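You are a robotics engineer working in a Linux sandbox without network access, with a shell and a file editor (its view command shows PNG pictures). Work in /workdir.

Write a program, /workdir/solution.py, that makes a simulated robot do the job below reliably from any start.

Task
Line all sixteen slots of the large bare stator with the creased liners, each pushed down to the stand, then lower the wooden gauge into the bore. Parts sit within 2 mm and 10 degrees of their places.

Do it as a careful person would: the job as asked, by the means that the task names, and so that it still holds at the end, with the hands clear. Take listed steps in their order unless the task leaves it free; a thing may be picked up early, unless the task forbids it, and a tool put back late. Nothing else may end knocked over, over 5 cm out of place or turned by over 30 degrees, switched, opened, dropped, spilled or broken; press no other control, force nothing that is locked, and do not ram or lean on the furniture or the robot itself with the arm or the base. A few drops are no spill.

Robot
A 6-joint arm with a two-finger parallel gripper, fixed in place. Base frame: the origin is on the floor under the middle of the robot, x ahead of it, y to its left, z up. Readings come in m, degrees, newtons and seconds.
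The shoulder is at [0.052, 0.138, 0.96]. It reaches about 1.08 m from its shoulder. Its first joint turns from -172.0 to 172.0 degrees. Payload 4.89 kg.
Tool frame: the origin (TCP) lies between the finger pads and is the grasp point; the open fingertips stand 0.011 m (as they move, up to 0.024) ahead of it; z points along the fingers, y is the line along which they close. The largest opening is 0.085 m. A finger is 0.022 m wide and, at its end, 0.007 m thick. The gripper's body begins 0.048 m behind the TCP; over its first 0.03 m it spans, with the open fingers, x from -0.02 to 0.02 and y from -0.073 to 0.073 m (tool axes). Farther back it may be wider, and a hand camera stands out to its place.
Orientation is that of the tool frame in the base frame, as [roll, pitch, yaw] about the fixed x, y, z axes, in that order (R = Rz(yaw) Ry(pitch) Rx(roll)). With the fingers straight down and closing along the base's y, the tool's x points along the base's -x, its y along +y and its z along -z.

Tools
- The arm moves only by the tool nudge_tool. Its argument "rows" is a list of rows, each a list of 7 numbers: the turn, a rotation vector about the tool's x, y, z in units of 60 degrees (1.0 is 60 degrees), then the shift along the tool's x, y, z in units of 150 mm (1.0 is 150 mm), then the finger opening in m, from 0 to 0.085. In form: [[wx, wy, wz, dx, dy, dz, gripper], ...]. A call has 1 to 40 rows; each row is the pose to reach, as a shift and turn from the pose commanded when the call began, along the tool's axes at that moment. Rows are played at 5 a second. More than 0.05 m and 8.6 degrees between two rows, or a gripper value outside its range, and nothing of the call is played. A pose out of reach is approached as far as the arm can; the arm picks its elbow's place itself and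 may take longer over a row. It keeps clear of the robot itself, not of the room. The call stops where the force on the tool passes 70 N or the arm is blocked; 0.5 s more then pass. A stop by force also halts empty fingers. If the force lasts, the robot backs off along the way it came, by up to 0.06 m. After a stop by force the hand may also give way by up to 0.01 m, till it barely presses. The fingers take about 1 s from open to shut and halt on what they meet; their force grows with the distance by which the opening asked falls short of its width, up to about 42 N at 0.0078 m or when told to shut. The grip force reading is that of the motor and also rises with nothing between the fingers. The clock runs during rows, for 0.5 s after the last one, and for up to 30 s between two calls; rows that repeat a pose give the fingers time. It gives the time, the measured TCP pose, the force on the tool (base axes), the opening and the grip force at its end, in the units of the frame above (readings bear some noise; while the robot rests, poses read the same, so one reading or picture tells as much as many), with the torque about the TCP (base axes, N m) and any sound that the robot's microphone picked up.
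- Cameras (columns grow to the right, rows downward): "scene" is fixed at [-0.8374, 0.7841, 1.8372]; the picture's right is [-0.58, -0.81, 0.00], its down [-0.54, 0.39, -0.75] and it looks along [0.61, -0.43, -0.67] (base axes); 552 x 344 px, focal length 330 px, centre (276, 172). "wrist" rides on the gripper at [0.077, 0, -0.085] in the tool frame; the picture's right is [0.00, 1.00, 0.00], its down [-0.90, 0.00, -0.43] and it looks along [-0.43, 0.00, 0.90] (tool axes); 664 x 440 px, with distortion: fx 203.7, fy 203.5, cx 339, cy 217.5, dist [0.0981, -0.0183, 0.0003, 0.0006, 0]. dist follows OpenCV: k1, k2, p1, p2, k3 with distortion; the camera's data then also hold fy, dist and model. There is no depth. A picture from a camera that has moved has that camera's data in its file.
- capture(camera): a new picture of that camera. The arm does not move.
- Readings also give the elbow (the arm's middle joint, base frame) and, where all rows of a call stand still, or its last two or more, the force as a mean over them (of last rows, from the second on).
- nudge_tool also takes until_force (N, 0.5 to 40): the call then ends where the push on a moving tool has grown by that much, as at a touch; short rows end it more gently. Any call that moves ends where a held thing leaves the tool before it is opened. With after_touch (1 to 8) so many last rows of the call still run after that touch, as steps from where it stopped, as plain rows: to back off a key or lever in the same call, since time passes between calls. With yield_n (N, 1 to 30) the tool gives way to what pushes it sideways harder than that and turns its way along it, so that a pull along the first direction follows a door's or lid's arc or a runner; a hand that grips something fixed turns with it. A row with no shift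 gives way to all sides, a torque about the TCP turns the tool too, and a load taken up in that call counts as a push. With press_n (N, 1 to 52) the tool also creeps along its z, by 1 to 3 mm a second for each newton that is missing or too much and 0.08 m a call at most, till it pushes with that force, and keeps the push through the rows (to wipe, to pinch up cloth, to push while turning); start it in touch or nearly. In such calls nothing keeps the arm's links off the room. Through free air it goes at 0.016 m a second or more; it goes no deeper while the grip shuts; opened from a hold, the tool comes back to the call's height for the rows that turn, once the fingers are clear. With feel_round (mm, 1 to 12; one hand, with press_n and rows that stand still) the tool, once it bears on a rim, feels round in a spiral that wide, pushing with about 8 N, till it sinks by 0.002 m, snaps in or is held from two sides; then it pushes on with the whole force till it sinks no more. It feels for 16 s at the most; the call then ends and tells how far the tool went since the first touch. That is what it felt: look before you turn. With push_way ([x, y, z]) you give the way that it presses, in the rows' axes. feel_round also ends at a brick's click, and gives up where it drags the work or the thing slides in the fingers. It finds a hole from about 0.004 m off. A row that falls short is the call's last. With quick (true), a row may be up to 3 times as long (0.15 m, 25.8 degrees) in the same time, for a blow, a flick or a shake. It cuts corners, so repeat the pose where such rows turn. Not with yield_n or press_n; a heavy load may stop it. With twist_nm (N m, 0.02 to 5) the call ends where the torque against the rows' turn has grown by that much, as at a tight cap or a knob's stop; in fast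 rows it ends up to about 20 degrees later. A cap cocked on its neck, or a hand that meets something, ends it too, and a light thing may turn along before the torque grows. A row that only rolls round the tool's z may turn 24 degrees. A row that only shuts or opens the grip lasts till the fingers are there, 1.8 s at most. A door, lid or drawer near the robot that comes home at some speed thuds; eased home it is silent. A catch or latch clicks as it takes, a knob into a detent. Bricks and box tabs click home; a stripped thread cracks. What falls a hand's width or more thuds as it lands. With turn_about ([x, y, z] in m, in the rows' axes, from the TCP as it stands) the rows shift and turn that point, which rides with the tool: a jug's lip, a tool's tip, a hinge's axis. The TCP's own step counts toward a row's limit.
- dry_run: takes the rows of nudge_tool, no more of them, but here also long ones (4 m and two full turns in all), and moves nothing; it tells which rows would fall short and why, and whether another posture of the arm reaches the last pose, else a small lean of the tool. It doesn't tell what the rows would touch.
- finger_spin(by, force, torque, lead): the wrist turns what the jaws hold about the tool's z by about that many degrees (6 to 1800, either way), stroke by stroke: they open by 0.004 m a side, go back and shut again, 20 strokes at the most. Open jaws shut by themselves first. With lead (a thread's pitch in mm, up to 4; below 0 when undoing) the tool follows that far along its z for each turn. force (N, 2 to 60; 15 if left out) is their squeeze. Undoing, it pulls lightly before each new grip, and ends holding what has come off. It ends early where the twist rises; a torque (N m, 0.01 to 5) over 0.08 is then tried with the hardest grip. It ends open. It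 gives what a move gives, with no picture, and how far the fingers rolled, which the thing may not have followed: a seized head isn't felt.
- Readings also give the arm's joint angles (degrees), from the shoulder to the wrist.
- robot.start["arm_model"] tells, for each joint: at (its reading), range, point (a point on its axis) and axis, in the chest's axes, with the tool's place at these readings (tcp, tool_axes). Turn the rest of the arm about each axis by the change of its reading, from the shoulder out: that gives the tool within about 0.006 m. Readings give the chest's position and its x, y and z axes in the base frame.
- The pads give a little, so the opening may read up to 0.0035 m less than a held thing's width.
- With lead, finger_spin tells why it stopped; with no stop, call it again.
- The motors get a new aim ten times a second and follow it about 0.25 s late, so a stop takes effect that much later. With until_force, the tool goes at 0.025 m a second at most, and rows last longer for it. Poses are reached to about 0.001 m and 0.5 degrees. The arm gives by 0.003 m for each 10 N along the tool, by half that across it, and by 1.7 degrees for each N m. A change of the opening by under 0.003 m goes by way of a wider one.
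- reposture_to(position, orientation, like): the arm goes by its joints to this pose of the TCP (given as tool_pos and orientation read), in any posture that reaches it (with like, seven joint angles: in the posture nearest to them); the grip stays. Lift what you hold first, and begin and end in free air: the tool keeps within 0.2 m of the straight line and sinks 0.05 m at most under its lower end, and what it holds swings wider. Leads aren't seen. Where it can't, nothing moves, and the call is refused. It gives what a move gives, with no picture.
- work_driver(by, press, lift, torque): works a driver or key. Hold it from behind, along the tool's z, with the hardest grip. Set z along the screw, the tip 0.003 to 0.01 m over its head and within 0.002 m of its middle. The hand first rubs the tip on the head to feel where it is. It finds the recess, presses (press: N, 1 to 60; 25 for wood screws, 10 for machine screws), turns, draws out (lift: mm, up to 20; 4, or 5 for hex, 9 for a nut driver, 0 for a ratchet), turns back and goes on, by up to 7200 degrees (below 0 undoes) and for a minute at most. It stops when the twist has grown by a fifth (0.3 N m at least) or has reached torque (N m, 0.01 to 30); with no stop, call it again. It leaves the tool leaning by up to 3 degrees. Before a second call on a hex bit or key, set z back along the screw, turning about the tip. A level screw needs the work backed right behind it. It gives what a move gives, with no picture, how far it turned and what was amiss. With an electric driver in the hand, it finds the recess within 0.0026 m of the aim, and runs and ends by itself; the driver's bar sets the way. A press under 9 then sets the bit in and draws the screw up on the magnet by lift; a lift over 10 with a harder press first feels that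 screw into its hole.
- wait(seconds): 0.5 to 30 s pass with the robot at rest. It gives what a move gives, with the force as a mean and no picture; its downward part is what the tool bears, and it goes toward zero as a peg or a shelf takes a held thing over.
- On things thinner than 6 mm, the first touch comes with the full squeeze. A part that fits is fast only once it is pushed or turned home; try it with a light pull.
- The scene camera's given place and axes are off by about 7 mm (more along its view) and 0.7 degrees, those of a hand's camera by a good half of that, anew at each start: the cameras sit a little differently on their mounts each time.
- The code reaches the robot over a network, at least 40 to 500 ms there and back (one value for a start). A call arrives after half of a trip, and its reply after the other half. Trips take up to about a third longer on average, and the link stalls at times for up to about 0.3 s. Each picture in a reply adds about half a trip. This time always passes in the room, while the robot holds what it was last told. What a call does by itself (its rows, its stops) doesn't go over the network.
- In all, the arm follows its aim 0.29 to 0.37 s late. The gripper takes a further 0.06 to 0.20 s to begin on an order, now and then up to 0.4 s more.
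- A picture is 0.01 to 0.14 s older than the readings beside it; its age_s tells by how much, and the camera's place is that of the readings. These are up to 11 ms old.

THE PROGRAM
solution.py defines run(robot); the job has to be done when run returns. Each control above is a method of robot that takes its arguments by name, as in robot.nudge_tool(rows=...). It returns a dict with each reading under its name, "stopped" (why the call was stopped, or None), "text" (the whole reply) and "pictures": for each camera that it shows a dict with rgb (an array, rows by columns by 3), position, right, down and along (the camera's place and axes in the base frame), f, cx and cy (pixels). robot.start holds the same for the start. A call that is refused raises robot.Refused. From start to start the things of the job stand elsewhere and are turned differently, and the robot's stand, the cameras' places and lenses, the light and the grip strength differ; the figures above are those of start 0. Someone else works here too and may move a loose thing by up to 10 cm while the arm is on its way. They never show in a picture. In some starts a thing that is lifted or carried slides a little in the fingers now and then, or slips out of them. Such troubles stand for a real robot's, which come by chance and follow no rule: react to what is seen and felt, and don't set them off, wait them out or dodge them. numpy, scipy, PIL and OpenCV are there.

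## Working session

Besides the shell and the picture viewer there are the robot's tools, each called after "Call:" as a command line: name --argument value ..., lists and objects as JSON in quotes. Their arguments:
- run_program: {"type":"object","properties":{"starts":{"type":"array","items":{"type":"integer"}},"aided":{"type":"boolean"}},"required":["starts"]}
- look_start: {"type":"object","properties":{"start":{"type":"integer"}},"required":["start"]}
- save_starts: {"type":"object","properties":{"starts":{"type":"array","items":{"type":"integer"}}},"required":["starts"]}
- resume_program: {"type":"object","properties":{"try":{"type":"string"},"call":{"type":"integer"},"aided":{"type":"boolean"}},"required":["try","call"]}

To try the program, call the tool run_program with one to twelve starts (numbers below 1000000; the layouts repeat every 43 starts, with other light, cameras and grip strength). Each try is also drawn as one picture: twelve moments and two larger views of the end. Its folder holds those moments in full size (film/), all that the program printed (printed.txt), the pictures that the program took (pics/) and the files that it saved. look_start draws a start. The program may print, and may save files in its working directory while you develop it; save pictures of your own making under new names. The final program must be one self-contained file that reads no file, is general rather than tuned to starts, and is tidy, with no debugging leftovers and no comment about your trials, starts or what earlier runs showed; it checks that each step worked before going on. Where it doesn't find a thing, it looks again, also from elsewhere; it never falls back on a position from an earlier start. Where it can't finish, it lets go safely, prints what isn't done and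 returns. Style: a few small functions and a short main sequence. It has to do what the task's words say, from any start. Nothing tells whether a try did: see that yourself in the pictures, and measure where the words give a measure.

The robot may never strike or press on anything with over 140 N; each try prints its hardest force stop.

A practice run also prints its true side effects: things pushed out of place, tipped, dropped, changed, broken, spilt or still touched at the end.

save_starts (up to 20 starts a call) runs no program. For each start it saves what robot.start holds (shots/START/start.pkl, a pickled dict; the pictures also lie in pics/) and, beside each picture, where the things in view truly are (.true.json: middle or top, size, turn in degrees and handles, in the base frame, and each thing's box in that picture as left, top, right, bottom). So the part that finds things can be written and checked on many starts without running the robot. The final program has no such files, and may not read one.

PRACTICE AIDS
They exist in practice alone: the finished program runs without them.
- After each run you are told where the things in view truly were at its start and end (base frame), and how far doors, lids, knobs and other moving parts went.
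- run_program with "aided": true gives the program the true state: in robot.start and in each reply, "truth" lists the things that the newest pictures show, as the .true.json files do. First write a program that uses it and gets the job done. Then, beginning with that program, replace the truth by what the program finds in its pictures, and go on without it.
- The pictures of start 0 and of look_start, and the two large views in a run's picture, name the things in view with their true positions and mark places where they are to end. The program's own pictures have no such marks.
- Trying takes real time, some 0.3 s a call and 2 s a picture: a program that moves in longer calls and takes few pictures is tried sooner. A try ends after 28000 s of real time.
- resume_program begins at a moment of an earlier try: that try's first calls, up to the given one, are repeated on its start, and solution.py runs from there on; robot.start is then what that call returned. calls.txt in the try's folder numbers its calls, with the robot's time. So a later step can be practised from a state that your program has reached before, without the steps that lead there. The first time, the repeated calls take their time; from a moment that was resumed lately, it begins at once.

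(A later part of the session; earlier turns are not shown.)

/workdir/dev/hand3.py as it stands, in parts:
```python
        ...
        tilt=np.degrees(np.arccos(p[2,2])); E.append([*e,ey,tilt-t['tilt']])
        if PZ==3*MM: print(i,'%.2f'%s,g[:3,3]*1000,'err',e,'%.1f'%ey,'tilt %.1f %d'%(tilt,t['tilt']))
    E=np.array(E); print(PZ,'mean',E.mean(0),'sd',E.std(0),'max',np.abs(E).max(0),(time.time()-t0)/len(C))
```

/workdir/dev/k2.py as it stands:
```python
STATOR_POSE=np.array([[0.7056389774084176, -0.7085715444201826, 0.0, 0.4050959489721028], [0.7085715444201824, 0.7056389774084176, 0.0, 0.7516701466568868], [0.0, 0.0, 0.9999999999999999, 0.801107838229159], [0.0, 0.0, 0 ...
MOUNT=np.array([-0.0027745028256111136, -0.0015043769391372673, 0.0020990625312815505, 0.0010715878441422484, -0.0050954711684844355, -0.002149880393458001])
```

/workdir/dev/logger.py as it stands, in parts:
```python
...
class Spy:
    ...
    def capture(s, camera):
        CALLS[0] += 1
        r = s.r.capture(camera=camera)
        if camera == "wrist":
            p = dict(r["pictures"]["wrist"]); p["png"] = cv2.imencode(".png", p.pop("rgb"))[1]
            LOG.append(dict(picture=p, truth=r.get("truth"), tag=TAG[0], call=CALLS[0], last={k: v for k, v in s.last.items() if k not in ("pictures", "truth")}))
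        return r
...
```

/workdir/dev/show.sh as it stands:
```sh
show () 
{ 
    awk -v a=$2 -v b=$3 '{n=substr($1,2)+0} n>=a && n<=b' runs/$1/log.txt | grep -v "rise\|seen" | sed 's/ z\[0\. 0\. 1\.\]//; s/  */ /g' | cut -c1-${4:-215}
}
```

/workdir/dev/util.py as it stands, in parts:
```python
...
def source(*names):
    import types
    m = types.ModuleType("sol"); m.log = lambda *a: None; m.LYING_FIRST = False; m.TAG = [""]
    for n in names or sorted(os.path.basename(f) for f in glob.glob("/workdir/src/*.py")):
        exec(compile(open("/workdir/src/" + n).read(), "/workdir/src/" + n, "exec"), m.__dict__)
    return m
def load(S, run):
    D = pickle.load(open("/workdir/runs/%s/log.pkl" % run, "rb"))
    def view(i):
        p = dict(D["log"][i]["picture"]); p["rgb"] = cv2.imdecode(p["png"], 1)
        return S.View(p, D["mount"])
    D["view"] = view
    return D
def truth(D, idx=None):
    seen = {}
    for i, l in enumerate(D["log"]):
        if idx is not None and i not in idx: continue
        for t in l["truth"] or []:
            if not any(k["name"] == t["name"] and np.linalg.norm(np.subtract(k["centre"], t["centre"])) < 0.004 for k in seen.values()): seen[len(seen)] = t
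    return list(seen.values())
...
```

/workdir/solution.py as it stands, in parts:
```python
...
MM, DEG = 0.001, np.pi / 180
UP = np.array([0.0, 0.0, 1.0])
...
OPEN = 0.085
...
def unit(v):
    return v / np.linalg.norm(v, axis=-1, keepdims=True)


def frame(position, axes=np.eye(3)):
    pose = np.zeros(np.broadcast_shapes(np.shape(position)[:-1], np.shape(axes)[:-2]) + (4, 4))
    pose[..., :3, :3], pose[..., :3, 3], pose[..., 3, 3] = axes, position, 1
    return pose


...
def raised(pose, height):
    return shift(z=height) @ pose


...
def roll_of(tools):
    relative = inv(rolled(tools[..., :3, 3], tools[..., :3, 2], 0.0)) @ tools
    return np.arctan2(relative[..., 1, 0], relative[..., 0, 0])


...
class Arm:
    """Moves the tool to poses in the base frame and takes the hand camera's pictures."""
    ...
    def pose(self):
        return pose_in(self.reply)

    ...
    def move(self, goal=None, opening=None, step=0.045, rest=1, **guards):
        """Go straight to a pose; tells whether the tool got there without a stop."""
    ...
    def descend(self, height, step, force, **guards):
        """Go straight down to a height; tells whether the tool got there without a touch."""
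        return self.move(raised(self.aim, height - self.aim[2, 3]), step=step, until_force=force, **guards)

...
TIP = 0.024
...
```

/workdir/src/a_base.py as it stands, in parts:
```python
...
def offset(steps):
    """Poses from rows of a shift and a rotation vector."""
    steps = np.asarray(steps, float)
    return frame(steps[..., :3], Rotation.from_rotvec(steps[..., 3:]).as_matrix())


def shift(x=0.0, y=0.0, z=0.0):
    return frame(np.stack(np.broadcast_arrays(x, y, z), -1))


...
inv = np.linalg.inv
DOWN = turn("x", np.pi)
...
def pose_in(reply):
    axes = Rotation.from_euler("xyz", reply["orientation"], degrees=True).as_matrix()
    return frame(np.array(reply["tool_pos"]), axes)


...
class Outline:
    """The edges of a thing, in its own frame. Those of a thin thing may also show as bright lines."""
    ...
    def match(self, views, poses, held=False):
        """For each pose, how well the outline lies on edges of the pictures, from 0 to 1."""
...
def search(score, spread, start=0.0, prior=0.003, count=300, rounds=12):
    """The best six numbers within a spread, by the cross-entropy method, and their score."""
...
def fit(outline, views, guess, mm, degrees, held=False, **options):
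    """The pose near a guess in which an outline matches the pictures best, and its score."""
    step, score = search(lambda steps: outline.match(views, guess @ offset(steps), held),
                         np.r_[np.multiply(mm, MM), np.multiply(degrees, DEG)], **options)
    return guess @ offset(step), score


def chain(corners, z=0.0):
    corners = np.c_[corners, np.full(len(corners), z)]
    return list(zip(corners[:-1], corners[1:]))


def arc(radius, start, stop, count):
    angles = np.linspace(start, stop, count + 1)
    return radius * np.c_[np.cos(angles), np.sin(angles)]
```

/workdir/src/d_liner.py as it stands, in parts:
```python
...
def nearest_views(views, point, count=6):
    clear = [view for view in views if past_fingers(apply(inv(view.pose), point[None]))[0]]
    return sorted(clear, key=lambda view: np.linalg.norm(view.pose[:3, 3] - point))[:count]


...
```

```bash
cd /workdir && cat > dev/exp5.py <<'EOF'
def ltruth(robot, p):
    r = robot.capture(camera="wrist")
    t = min((t for t in r["truth"] if "liner" in t["name"] and "rack" not in t["name"]), key=lambda t: np.linalg.norm(np.array(t["centre"]) - p))
    return np.array(t["centre"]), t["yaw"], t["tilt"]
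def run(robot):
    np.set_printoptions(precision=1, suppress=True, linewidth=200)
    arm = Arm(robot)
    def rep(tag):
        print(tag, arm.pose[:3, 3] * 1000, "F", arm.reply["contact_force"], arm.reply.get("mean force"), arm.reply["stopped"] and arm.reply["stopped"][:30])
    c, ax = np.array([0.319, 0.822, 0.746]), unit(np.array([0.91, 0.42, 0]))
    for k, (way, press) in enumerate((((0.025, 0), 6), ((0.025, 0), 12), ((0, 0.02), 6), ((0, 0.02), 12), ((0.02, 0), 0), ((-0.02, 0), 3))):
        tool = min((frame(c + TIP * UP, np.c_[s * ax, np.cross(-UP, s * ax), -UP]) for s in (1, -1)), key=lambda t: abs(roll_of(t)))
        if k == 0: arm.move(raised(arm.aim, 0.92 - arm.aim[2, 3]), OPEN); arm.move(raised(tool, 0.92 - tool[2, 3]))
        arm.move(raised(tool, 0.02), 0.0, rest=3)
        arm.descend(tool[2, 3], 2 * MM, 2); rep("touch")
        d = STATOR_POSE[:3, :2] @ way
        if press:
            arm.move(rest=4, press_n=press); rep("press")
            arm.move(frame(d) @ arm.aim, step=2 * MM, rest=0, press_n=press)
        else:
            arm.move(raised(arm.aim, -2 * MM)); rep("press"); arm.move(frame(d) @ arm.aim, step=2 * MM)
        rep("drag %s %s" % (d * 1000, press))
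        arm.move(raised(arm.pose, 0.06), step=0.01); arm.move(opening=OPEN); t = ltruth(robot, c); print("    moved", (t[0] - c) * 1000, t[1:])
        c = t[0]; ax = np.array([np.sin(t[1] * DEG), -np.cos(t[1] * DEG), 0])
EOF
cat src/*.py dev/k2.py dev/exp5.py > solution.py; echo 'def log(*a): pass' >> solution.py
```

```text
(no output)
```

Call:
resume_program --try "018_start2" --call 578 --aided true

```text
start 2: the program ran to its end; ended at 1211 s after 44 calls; force stops 2, the hardest at 74 N; side effects: none; picture: runs/024_start2/film.png
truly, at the start (base frame, m): creased slot liner middle [0.213, 0.658, 0.765], turned 55.0 degrees; creased slot liner middle [0.154, 0.696, 0.765], turned -168.0 degrees; creased slot liner middle [0.297, 0.631, 0.765], turned 92.0 degrees; creased slot liner middle [0.26, 0.779, 0.765], turned 36.0 degrees; creased slot liner middle [0.251, 0.739, 0.765], turned -171.0 degrees; creased slot liner middle [0.25, 0.917, 0.765], turned -26.0 degrees; creased slot liner middle [0.319, 0.822, 0.746], turned 114.0 degrees; creased slot liner middle [0.336, 0.944, 0.765], turned 152.0 degrees; creased slot liner middle [0.606, 0.569, 0.765], turned -151.0 degrees; creased slot liner middle [0.347, 0.598, 0.765], turned 180.0 degrees; creased slot liner middle [0.341, 0.534, 0.75], turned -129.0 degrees; creased slot liner middle [0.304, 0.891, 0.765], turned -37.0 degrees; creased slot liner middle [0.589, 0.607, 0.749], turned 94.0 degrees; creased slot liner middle [0.433, 0.395, 0.765], turned -170.0 degrees; creased slot liner middle [0.25, 0.587, 0.765], turned -76.0 degrees; creased slot liner middle [0.582, 0.526, 0.765], turned 143.0 degrees
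truly, at the end (base frame, m): creased slot liner middle [0.353, 0.773, 0.785], turned 158.0 degrees; creased slot liner middle [0.457, 0.73, 0.785], turned -23.0 degrees; creased slot liner middle [0.349, 0.752, 0.785], turned 180.0 degrees; creased slot liner middle [0.405, 0.808, 0.785], turned 90.0 degrees; creased slot liner middle [0.445, 0.792, 0.785], turned 45.0 degrees; creased slot liner middle [0.331, 0.831, 0.746], turned 119.0 degrees; creased slot liner middle [0.427, 0.804, 0.785], turned 68.0 degrees; creased slot liner middle [0.384, 0.804, 0.785], turned 112.0 degrees; creased slot liner middle [0.445, 0.712, 0.785], turned -46.0 degrees; creased slot liner middle [0.405, 0.695, 0.785], turned -92.0 degrees; creased slot liner middle [0.589, 0.607, 0.749], turned 94.0 degrees; creased slot liner middle [0.353, 0.73, 0.785], turned -157.0 degrees; creased slot liner middle [0.427, 0.699, 0.785], turned -66.0 degrees; creased slot liner middle [0.366, 0.791, 0.785], turned 136.0 degrees; wooden bore gauge middle [0.597, 0.66, 0.777], turned 138.0 degrees; large bare stator middle [0.405, 0.752, 0.772], turned -45.0 degrees
touch [320.8 821.8 777.2] F [0.1, 0.4, 0.6] None stopped in row 10: the force o
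press [320.7 822.1 776.8] F [-0.2, -2.1, 6.1] [-0.11, -1.07, 4.83] None
drag [17.6 17.7  0. ] 6 [337.3 839.8 777.1] F [-2.2, -1.9, 6.0] None None
    moved [10.  7.  0.] (117.0, 90)
touch [341.4 823.2 822.8] F [-0.3, -0.2, -0.4] None stopped in row 2: the force on
press [343.6 822.2 797.5] F [-0.2, -0.4, 0.3] [0.07, 0.11, 0.01] None
drag [17.6 17.7  0. ] 12 [360.4 839.  783.9] F [-4.2, -3.1, 11.6] None None
    moved [0. 0. 0.] (117.0, 90)
touch [344.5 835.  821.9] F [0.4, 0.4, -0.8] None stopped in row 2: the force on
press [345.8 834.8 809.2] F [-0.6, -0.2, 0.2] [-0.13, 0.09, 0.06] None
drag [-14.2  14.1   0. ] 6 [332.7 849.  780.8] F [0.8, -0.3, 0.2] None None
    moved [0. 0. 0.] (117.0, 90)
touch [328.8 829.6 777.3] F [-0.2, 0.5, 0.7] None stopped in row 9: the force on
press [328.8 829.7 776.9] F [-0.6, 0.1, 11.5] [-0.64, -0.9, 10.2] None
drag [-14.2  14.1   0. ] 12 [319.1 842.5 776.7] F [6.6, -3.9, 11.8] None None
    moved [-4.  7.  3.] (117.0, 90)
touch [324.8 835.9 781.7] F [0.3, -0.2, -0.1] None stopped in row 9: the force on
press [324.8 835.9 781.5] F [-0.4, -1.0, 3.7] None None
drag [14.1 14.2  0. ] 0 [339.1 850.1 780.2] F [0.0, -0.4, -0.6] None None
    moved [ 7. -5. -3.] (119.0, 90)
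touch [331.7 830.6 793. ] F [-0.8, 0.9, 0.7] None stopped in row 3: the force on
press [331.6 830.4 787.7] F [0.2, 0.7, 0.0] [-0.15, -0.1, 0.04] None
drag [-14.1 -14.2   0. ] 3 [317.4 817.1 776.4] F [0.0, 2.5, 3.0] None None
    moved [-1.  0.  0.] (119.0, 90)
```

```bash
cd /workdir && cat $(ls -d runs/0*_start2 | tail -1)/printed.txt
```

```text
touch [320.8 821.8 777.2] F [0.1, 0.4, 0.6] None stopped in row 10: the force o
press [320.7 822.1 776.8] F [-0.2, -2.1, 6.1] [-0.11, -1.07, 4.83] None
drag [17.6 17.7  0. ] 6 [337.3 839.8 777.1] F [-2.2, -1.9, 6.0] None None
    moved [10.  7.  0.] (117.0, 90)
touch [341.4 823.2 822.8] F [-0.3, -0.2, -0.4] None stopped in row 2: the force on
press [343.6 822.2 797.5] F [-0.2, -0.4, 0.3] [0.07, 0.11, 0.01] None
drag [17.6 17.7  0. ] 12 [360.4 839.  783.9] F [-4.2, -3.1, 11.6] None None
    moved [0. 0. 0.] (117.0, 90)
touch [344.5 835.  821.9] F [0.4, 0.4, -0.8] None stopped in row 2: the force on
press [345.8 834.8 809.2] F [-0.6, -0.2, 0.2] [-0.13, 0.09, 0.06] None
drag [-14.2  14.1   0. ] 6 [332.7 849.  780.8] F [0.8, -0.3, 0.2] None None
    moved [0. 0. 0.] (117.0, 90)
touch [328.8 829.6 777.3] F [-0.2, 0.5, 0.7] None stopped in row 9: the force on
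press [328.8 829.7 776.9] F [-0.6, 0.1, 11.5] [-0.64, -0.9, 10.2] None
drag [-14.2  14.1   0. ] 12 [319.1 842.5 776.7] F [6.6, -3.9, 11.8] None None
    moved [-4.  7.  3.] (117.0, 90)
touch [324.8 835.9 781.7] F [0.3, -0.2, -0.1] None stopped in row 9: the force on
press [324.8 835.9 781.5] F [-0.4, -1.0, 3.7] None None
drag [14.1 14.2  0. ] 0 [339.1 850.1 780.2] F [0.0, -0.4, -0.6] None None
    moved [ 7. -5. -3.] (119.0, 90)
touch [331.7 830.6 793. ] F [-0.8, 0.9, 0.7] None stopped in row 3: the force on
press [331.6 830.4 787.7] F [0.2, 0.7, 0.0] [-0.15, -0.1, 0.04] None
drag [-14.1 -14.2   0. ] 3 [317.4 817.1 776.4] F [0.0, 2.5, 3.0] None None
    moved [-1.  0.  0.] (119.0, 90)
```

```bash
cd /workdir/dev && python3 sim3.py 020_start77 2 m && . ./show.sh && cd .. && show 020_start77 606 860
```

```text
<[410. 423. 747.] z[-0.8   0.6  -0.03] x[ 0.6   0.8  -0.06]> <[-130. -286.  -55.] z[-0.14  0.99 -0.03] x[ 0.99  0.14 -0.06]>
2 [(np.float64(13.1), np.float64(0.02)), (np.float64(13.6), np.float64(0.02))]
4 [(np.float64(10.4), np.float64(0.02)), (np.float64(10.4), np.float64(0.02)), (np.float64(10.8), np.float64(0.02)), (np.float64(10.8), np.float64(0.02))]
18 18 16 16 16 12  .  .  .  .  .  .  .  .  .  .  .  .  .  .  .  .  .  .  .
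18 18 16 16 16 12 10  .  .  .  .  .  .  .  .  .  .  .  .  .  .  .  .  .  .
18 18 18 16 16 14 10  .  .  .  .  .  .  .  .  .  .  .  .  .  .  .  .  .  .
18 18 18 16 16 14  8  .  .  .  .  .  .  .  .  .  .  .  .  .  .  .  .  .  .
18 18 18 18 16 16 12  .  .  .  .  .  .  .  .  .  .  .  .  .  .  .  .  .  .
18 18 18 18 16 16 12 10  .  .  .  .  .  .  .  8  .  .  .  .  .  .  .  .  .
30 28 20 18 16 16 12 12 10  8  .  .  .  .  .  .  .  .  .  .  .  .  .  .  .
20 26 20 18 16 16 14 10  8  8  .  .  .  .  .  .  . 10 10 10  .  .  .  .  .
18 18 18 18 18 16 16 16  8  8  8  .  .  .  .  .  .  .  8  8  8  8  .  .  .
18 18 18 18 16 16 16 14 10 10  8  8  .  .  .  .  8  .  .  .  .  .  .  .  .
18 18 18 18 18 16 16 14 10 10  8  8  .  .  .  .  8  8  8  .  .  .  .  .  .
18 18 18 18 16 16 16 12 12 10  8  8  8  8  .  . 30 32 36 36 36 38 38 40 38
18 18 16 16 18 16 16 14 10  8  8  .  .  .  .  . 38 38 38 38 38 38 38 38 38
20 30 30 18 18 18 16 14 10  8  8  .  .  .  . 36 38 38 38 38 40 40 38 38 38
20 32 32 26 20 18 16 16 12  8  .  .  .  .  .  . 38 38 38 38 38 38 38 38 38
20 20 20 20 20 18 16 16 12  8  .  .  .  .  .  . 38 38 38 38 38 38 38 38 38
18 18 18 18 18 16 16 14 12  8  .  .  .  .  .  . 38 38 38 38 38 38 38 38 38
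c606 p153 LINED 10 15
c606 p153 job <[413.7 424.9 747.2] z[ 0.83 -0.55 -0.01] x[0.55 0.82 0.14]> cost 12.008 kind 24 tool <[430.9 419.3 770.7] z[-0.32 -0.03 -0.95] x[ 0.78 -0.58 -0.25]>
c613 p155 closer 0.784 <[-0.2 -0.4 -0.6] z[-0. 0.02 1. ] x[ 1. -0.02 0. ]>
c617 p155 touch -1.253
c619 p155 pick [ 2.01 -0.27 -6.74] width 0.000 19.265 17.500 <[-12.7 -0.2 27.9] z[ 0.97 0. -0.24] x[-0.08 -0.94 -0.33]>
c619 p155 LOST a grip on a liner failed
c712 p200 SURVEY 1 15
c712 p200 job <[410.3 422.8 747. ] z[ 0.8 -0.6 0.05] x[ 0.6 0.8 -0.06]> cost 15.992 kind 24 tool <[426.2 417.6 771.5] z[-0.29 -0.06 -0.95] x[ 0.75 -0.63 -0.19]>
c720 p202 closer 0.772 <[ 0.2 -0. 0.1] z[ 0. -0.02 1. ] x[ 1. -0. -0.]>
c724 p202 touch 17.439
c724 p202 LOST the fingers came down on something
c817 p247 SURVEY 1 15
c817 p247 job <[410.6 422.6 747.1] z[-0.8 0.6 -0. ] x[ 0.59 0.79 -0.15]> cost 13.752 kind 24 tool <[396.8 431.9 769.3] z[ 0.21 -0.13 -0.97] x[-0.77 0.58 -0.24]>
c824 p249 closer 0.689 <[-0.1 0.6 0.4] z[ 0.01 -0. 1. ] x[ 1. -0.05 -0. ]>
c828 p249 touch -1.690
c830 p249 pick [ 0.47 -1.35 0.59] width 19.900 19.536 26.400 <[-11. 0.2 25.1] z[ 0.97 -0. -0.24] x[0.04 0.98 0.17]>
c836 p250 in hand 0.615 moved 0.000 [ 0.59 -0.02 0. ] [-0.57 -0.31 -6.11] w 19.900 <[-11. 0.2 25.1] z[ 0.97 -0. -0.24] x[0.04 0.98 0.17]>
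c838 p250 put -0.584 <[172.4 588.8 765.3] x[-0.71 -0.71 0. ]> tool <[160.1 606.6 782.1] z[ 0.55 -0.8 -0.24] x[ 0.14 -0.2 0.97]> -12.348
c846 p252 stood 0.785 <[-0.7 0.1 -0.7] x[ 0.95 -0.3 0. ]>
c846 p252 job <[172.9 589.2 764.5] x[-0.89 -0.46 0. ]> cost 0.146 kind None tool <[172.9 589.2 798.5] z[-0. -0. -1.] x[ 0.46 -0.89 0. ]>
c850 p254 closer 0.804 <[ 0.5 -0.1 0.7] x[1. 0.04 0. ]>
c850 p254 rim <[172.4 588.9 764. ] x[-0.87 -0.5 0. ]>
c854 p254 pick [ 0.7 0.23 -0.93] width 19.500 19.500 27.100 <[-0.6 0. 34.8] z[-0. -0. -1.] x[-0. 1. 0.]>
c858 p255 in hand 0.695 moved 0.000 [-0.11 0.68 0. ] [ 0.33 0.75 -2.29] w 19.500 <[-0.6 0. 34.8] z[-0. -0. -1.] x[-0. 1. 0.]>
c859 p255 hover [0.03 0.32 3.3 ]
```

View /tmp/a.png

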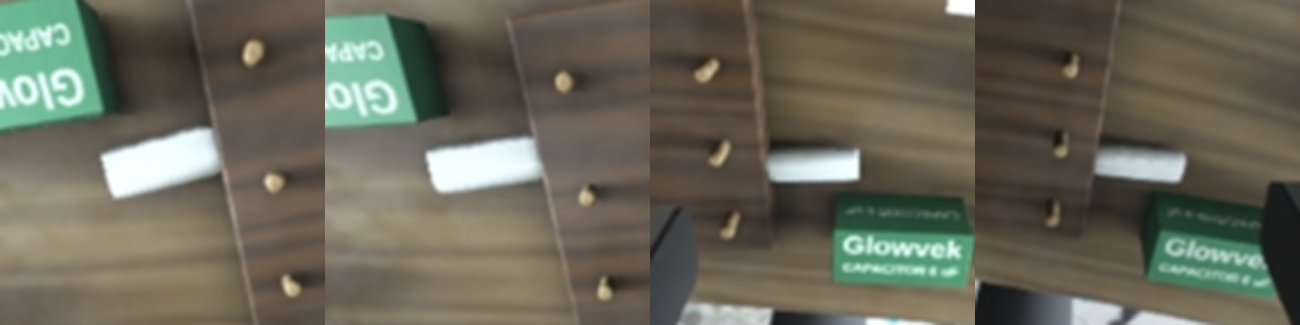

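```bash
cd /workdir && for r in 020_start51 020_start65 020_start77; do awk '$3=="in" && $7>2.5 {print prev; print; n=4; next} n>0 {print; n--} {prev=$0}' runs/$r/log.txt | sed 's/  */ /g' | cut -c1-200; echo; done; cat dev/hand2.py; cd dev; python3 hand2.py 020_start77 | head -30
```

```text
c125 p58 pick [-0.43 0.54 0.18] width 19.400 19.338 21.600 <[ 2.5 0.2 33.5] z[-0.21 -0. -0.98] x[-0.25 0.97 0.05]>
c129 p59 in hand 0.662 moved 4.656 [-0.03 0.32 0. ] [0.12 4.66 2.22] w 19.400 <[ 4. 0.2 33.2] z[-0.29 -0. -0.96] x[-0.25 0.97 0.07]>
c130 p59 hover [0.41 0.32 4.7 ]
c131 p59 insert [0. 0.] [ 0.32 -0.45 -0.3 ] 19.804 [-0.800 -0.100 3.100]
c131 p59 insert [0. 0.] [ 0.32 -0.45 -0.3 ] 19.804 [-0.800 -0.100 3.100]
c133 p60 in hand 0.650 moved 2.694 [-0.46 0.23 0. ] [ 0.31 -3.05 3.39] w 19.400 <[ 1.2 0.2 33. ] z[-0.29 -0. -0.96] x[-0.25 0.97 0.07]>
c135 p60 hover [-0.23 -0.02 3.67]
c137 p60 insert [0. 0.] [ 0.18 0. -14.63] 18.732 [0.000 -0.400 2.600]
c141 p60 push True -0.210
c142 p60 LINED 1 1

c365 p91 pick [ 0.6 -0.75 1.02] width 19.700 19.338 25.000 <[-0.7 -0.2 33. ] z[ 0. 0. -1.] x[-0.26 -0.97 -0. ]>
c369 p92 in hand 0.566 moved 8.794 [-0.53 -0.28 0. ] [ 0.25 0.65 -8.79] w 19.700 <[-0.7 -0.1 33. ] z[ 0. 0. -1.] x[-0.11 -0.99 -0. ]>
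c371 p92 hover [-0.02 -0.02 4.4 ]
c373 p92 wedged 3.600 -0.090
c375 p92 wedged 5.000 -0.120
c377 p92 insert [0. 0.] [ -0.37 1.08 -21.9 ] 21.962 [-0.400 1.000 0.300]

c338 p85 pick [-0.12 -0.89 0.17] width 19.500 19.338 27.500 <[-0.7 -0.2 33.5] z[ 0. 0. -1.] x[ 0.26 -0.97 0. ]>
c342 p86 in hand 0.535 moved 37.681 [-5.45 0.22 0. ] [ 0.96 6.6 -25.63] w 17.800 <[-4. -0.1 33.5] z[-0.11 0. -0.99] x[ 0.64 -0.76 -0.07]>
c344 p86 hover [0.29 0.46 4.31]
c346 p86 wedged 4.187 0.092
c348 p86 insert [0. 0.] [ -0.62 0.09 -21.17] 20.728 [-0.300 0.400 0.600]
c352 p86 push True -0.469

from util import *
import re
S=source(); D=load(S,sys.argv[1])
plan=None
for line in open('/workdir/runs/%s/log.txt'%sys.argv[1]):
    if ' job ' in line:
        xs=[np.array(m.split(),float) for m in re.findall(r' x\[([^\]]*)\]',line)]
        plan=np.degrees(np.arctan2(xs[0][1],xs[0][0])-np.arctan2(xs[1][1],xs[1][0])); print('--- planned',round((plan+180)%360-180))
    if 'in hand' in line and 'gauge' not in line:
        i=int(line.split()[1][1:])-1
        l=D['log'][i]; tool=S.pose_in(l['last'])
        ts=[t for t in l['truth'] if 'liner' in t['name']]
        t=min(ts,key=lambda t:np.linalg.norm(np.array(t['centre'])-S.apply(tool,np.array([[0,0,0.035]]))[0]))
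        yaw=(t['yaw']-np.degrees(np.arctan2(tool[1,0],tool[0,0]))+180)%360-180
        print(i,'rel',S.apply(S.inv(tool),np.array([t['centre']]))[0]*1000,'yaw %.0f'%yaw,'tilt',t.get('tilt'),l['last']['gripper_width'],l['last']['gripper_force'])
--- planned -90
58 rel [-0.27  0.99 33.5 ] yaw -90 tilt 0 0.0198 26.6
--- planned -75
61 rel [ 0.64 -0.28 34.2 ] yaw -74 tilt 1 0.0196 27.3
--- planned 90
64 rel [ 1.19 -0.57 35.7 ] yaw 90 tilt 0 0.0196 26.6
--- planned 75
67 rel [ 0.37 -0.73 34.81] yaw 73 tilt 0 0.0198 27.0
--- planned -75
70 rel [ 0.05  0.04 34.8 ] yaw -76 tilt 1 0.0194 27.2
--- planned -105
73 rel [ 0.42  0.21 33.8 ] yaw -105 tilt 0 0.0198 27.0
--- planned -75
76 rel [-0.4  -0.12 35.  ] yaw -75 tilt 0 0.0193 26.8
--- planned -105
79 rel [ 1.32 -0.09 34.71] yaw -104 tilt 0 0.0196 26.3
--- planned 75
82 rel [ 2.37  0.21 35.18] yaw 74 tilt 0 0.0198 26.8
--- planned 75
85 rel [-3.49 -0.6  33.61] yaw 44 tilt 7 0.0178 26.5
--- planned 75
88 rel [-1.4  -0.66 34.79] yaw 75 tilt 0 0.0196 27.0
--- planned -105
91 rel [ 0.41  0.64 32.5 ] yaw -103 tilt 1 0.0196 26.8
--- planned -105
94 rel [ 0.25  0.   32.4 ] yaw -106 tilt 0 0.0193 26.7
--- planned -105
97 rel [ 0.19  0.21 33.3 ] yaw -105 tilt 0 0.0197 26.7
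--- planned 101
--- planned -90
```

```bash
cd /workdir/dev && cat > g2.py <<'EOF'
from util import *
S=source(); globals().update({k:v for k,v in S.__dict__.items() if not k.startswith('__') and k not in('load','truth','sheet','source')})
BODY=Outline(chain(arc(0.0435,0,2*np.pi,48),-0.032),0.01); HE=chain(arc(0.0135,0,2*np.pi,24),-0.0022); HANDLE=Outline(HE,0.01)
G=Outline(chain(arc(0.0435,0,2*np.pi,48),-0.032)+HE*2,0.01)
def rep(tag,V,guess,ref):
    t=time.time(); g,s=fit(G,V,guess,[3,3,3],[3,3,0])
    print('  %-10s'%tag,'%.2f body %.2f handle %.2f'%(s,BODY.match(V,g[None])[0],HANDLE.match(V,g[None])[0]),(g[:3,3]-ref)*1000,'tilt %.1f'%np.degrees(np.arccos(g[2,2])))
for r in sys.argv[1:]:
    D=load(S,r); st=D['stator']; n=len(D['log']); print(r)
    T=[t for t in truth(D,range(n-9,n-5)) if 'gauge' in t['name']][0]; top=np.r_[T['centre'][:2],0.8145]
    idx=[i for i,l in enumerate(D['log']) if l['tag']=='survey'][-45:]; V=[D['view'](i) for i in idx]
    seat=st[:3,3]+0.0335*UP; off=shift(2*MM,-2*MM,2*MM)
    rep('survey',nearest_views(V,top),off@frame(top),top)
    rep('closer',[D['view'](i) for i in range(n-9,n-5)],off@frame(top),top)
    rep('final',[D['view'](i) for i in range(n-4,n)],off@frame(seat),seat)
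    rep('empty',[D['view'](i) for i in range(n-13,n-9)],frame(seat),seat)
    for z in (0,0.01,0.03,0.05): rep('empty s%d'%(z*1000),nearest_views(V,seat),frame(seat+z*UP),seat)
    l=D['log'][n-5]; tool=pose_in(l['last']); v=D['view'](n-5); pads=shift(z=0.015)
    step,s=search(lambda steps:G.match([v],tool@pads@offset(steps)@inv(pads)@DOWN,True),[3*MM,0,3*MM,0,5*DEG,0]); print('  hand',s,step[:3]*1000,step[4]/DEG)
EOF
python3 g2.py 020_start46 020_start51 020_start65 020_start77 018_start21 018_start26 018_start27
```

```text
020_start46
  survey     0.57 body 0.61 handle 0.52 [-0.26 -1.02  0.85] tilt 1.2
  closer     0.61 body 0.62 handle 0.58 [ 0.31 -1.16  0.32] tilt 1.7
  final      0.62 body 0.66 handle 0.56 [ 0.48 -2.47 -0.49] tilt 1.3
  empty      0.31 body 0.48 handle 0.09 [-0.18 -0.1   0.87] tilt 0.4
  empty s0   0.38 body 0.53 handle 0.15 [ 0.67 -0.08 -0.07] tilt 1.2
  empty s10  0.38 body 0.54 handle 0.14 [ 0.74 -0.13  0.49] tilt 1.5
  empty s30  0.21 body 0.19 handle 0.24 [-3.24  2.5  32.42] tilt 1.8
  empty s50  0.23 body 0.20 handle 0.28 [-1.86 -0.29 48.29] tilt 3.7
  hand 0.5147219300270081 [ 0.72  0.   -1.11] -0.32671994118363484
020_start51
  survey     0.58 body 0.65 handle 0.50 [ 0.67 -0.72  0.5 ] tilt 0.7
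  closer     0.66 body 0.71 handle 0.58 [ 1.34 -1.07  0.27] tilt 1.7
  final      0.64 body 0.67 handle 0.58 [ 1.33 -0.66 -2.29] tilt 1.0
  empty      0.33 body 0.50 handle 0.09 [ 0.11 -0.78  0.91] tilt 1.1
  empty s0   0.37 body 0.55 handle 0.12 [ 0.12  0.24 -0.67] tilt 0.2
  empty s10  0.37 body 0.54 handle 0.12 [ 0.15  0.2  -0.3 ] tilt 0.1
  empty s30  0.23 body 0.21 handle 0.26 [-0.3   1.85 33.37] tilt 2.9
  empty s50  0.22 body 0.19 handle 0.25 [ 1.13  0.7  51.17] tilt 4.1
  hand 0.549316942691803 [-0.12  0.   -0.05] 0.41976892830377216
020_start65
  survey     0.58 body 0.67 handle 0.48 [-0.16 -0.59  0.02] tilt 0.7
  closer     0.63 body 0.70 handle 0.54 [ 0.66 -0.39  0.42] tilt 1.6
  final      0.62 body 0.68 handle 0.55 [ 0.47 -1.22 -1.58] tilt 1.8
  empty      0.33 body 0.49 handle 0.10 [ 0.83 -0.18  0.43] tilt 1.1
  empty s0   0.39 body 0.57 handle 0.13 [ 0.55  0.29 -0.92] tilt 0.6
  empty s10  0.38 body 0.57 handle 0.12 [ 0.52  0.32 -0.69] tilt 0.5
  empty s30  0.19 body 0.16 handle 0.22 [ 0.59  4.65 28.32] tilt 1.7
  empty s50  0.18 body 0.17 handle 0.20 [ 0.53  2.66 47.49] tilt 1.9
  hand 0.5437028408050537 [ 1.03  0.   -0.61] -0.03405479581391799
020_start77
  survey     0.60 body 0.67 handle 0.52 [ 0.46 -0.46  0.46] tilt 1.5
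  closer     0.66 body 0.71 handle 0.59 [ 0.88 -0.52  0.38] tilt 1.7
  final      0.64 body 0.67 handle 0.58 [ 0.74 -1.25 -1.49] tilt 1.6
  empty      0.33 body 0.50 handle 0.10 [ 0.22 -0.29  0.44] tilt 0.6
  empty s0   0.38 body 0.54 handle 0.16 [ 0.71 -0.6  -0.85] tilt 1.4
  empty s10  0.38 body 0.53 handle 0.16 [ 0.79 -0.57 -0.45] tilt 1.4
  empty s30  0.21 body 0.18 handle 0.25 [ 1.28 -2.41 29.25] tilt 2.9
  empty s50  0.24 body 0.22 handle 0.27 [ 1.91 -3.32 44.92] tilt 4.4
  hand 0.5437470078468323 [ 0.5   0.   -0.77] -0.5630662770814476
018_start21
  survey     0.56 body 0.61 handle 0.51 [ 0.65 -1.08  0.68] tilt 1.6
  closer     0.59 body 0.60 handle 0.57 [ 0.55 -1.23  0.56] tilt 1.9
  final      0.59 body 0.65 handle 0.50 [ 0.22 -1.32 -0.46] tilt 1.5
  empty      0.30 body 0.45 handle 0.11 [0.3  0.64 0.74] tilt 0.7
  empty s0   0.34 body 0.50 handle 0.11 [ 0.31  0.09 -0.58] tilt 0.6
  empty s10  0.34 body 0.50 handle 0.12 [ 0.49  0.   -0.04] tilt 0.7
  empty s30  0.17 body 0.15 handle 0.20 [-1.99 -0.03 30.59] tilt 4.8
  empty s50  0.16 body 0.16 handle 0.18 [ 0.9   1.95 52.92] tilt 2.6
  hand 0.4951499104499817 [1.13 0.   0.16] 0.01465988636800064
018_start26
  survey     0.56 body 0.62 handle 0.47 [ 0.15 -0.95  0.42] tilt 0.9
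  closer     0.60 body 0.65 handle 0.53 [ 0.34 -0.96  0.96] tilt 1.4
  final      0.60 body 0.65 handle 0.53 [ 0.87 -1.28 -0.3 ] tilt 1.2
  empty      0.32 body 0.49 handle 0.10 [ 0.33 -0.4   0.79] tilt 0.7
  empty s0   0.36 body 0.52 handle 0.14 [-0.11 -0.3  -0.3 ] tilt 0.9
  empty s10  0.36 body 0.52 handle 0.14 [ 0.01 -0.29  0.06] tilt 0.9
  empty s30  0.20 body 0.19 handle 0.22 [ 2.92  1.38 30.06] tilt 1.2
  empty s50  0.20 body 0.19 handle 0.21 [ 2.05 -0.5  47.09] tilt 0.5
  hand 0.4835737347602844 [ 0.07  0.   -0.07] -0.11256740362228532
018_start27Traceback (most recent call last):
  File "/workdir/dev/g2.py", line 10, in <module>
    T=[t for t in truth(D,range(n-9,n-5)) if 'gauge' in t['name']][0]; top=np.r_[T['centre'][:2],0.8145]
      ~~~~~~~~~~~~~~~~~~~~~~~~~~~~~~~~~~~~~~~~~~~~~~~~~~~~~~~~~~~~^^^
IndexError: list index out of range
```

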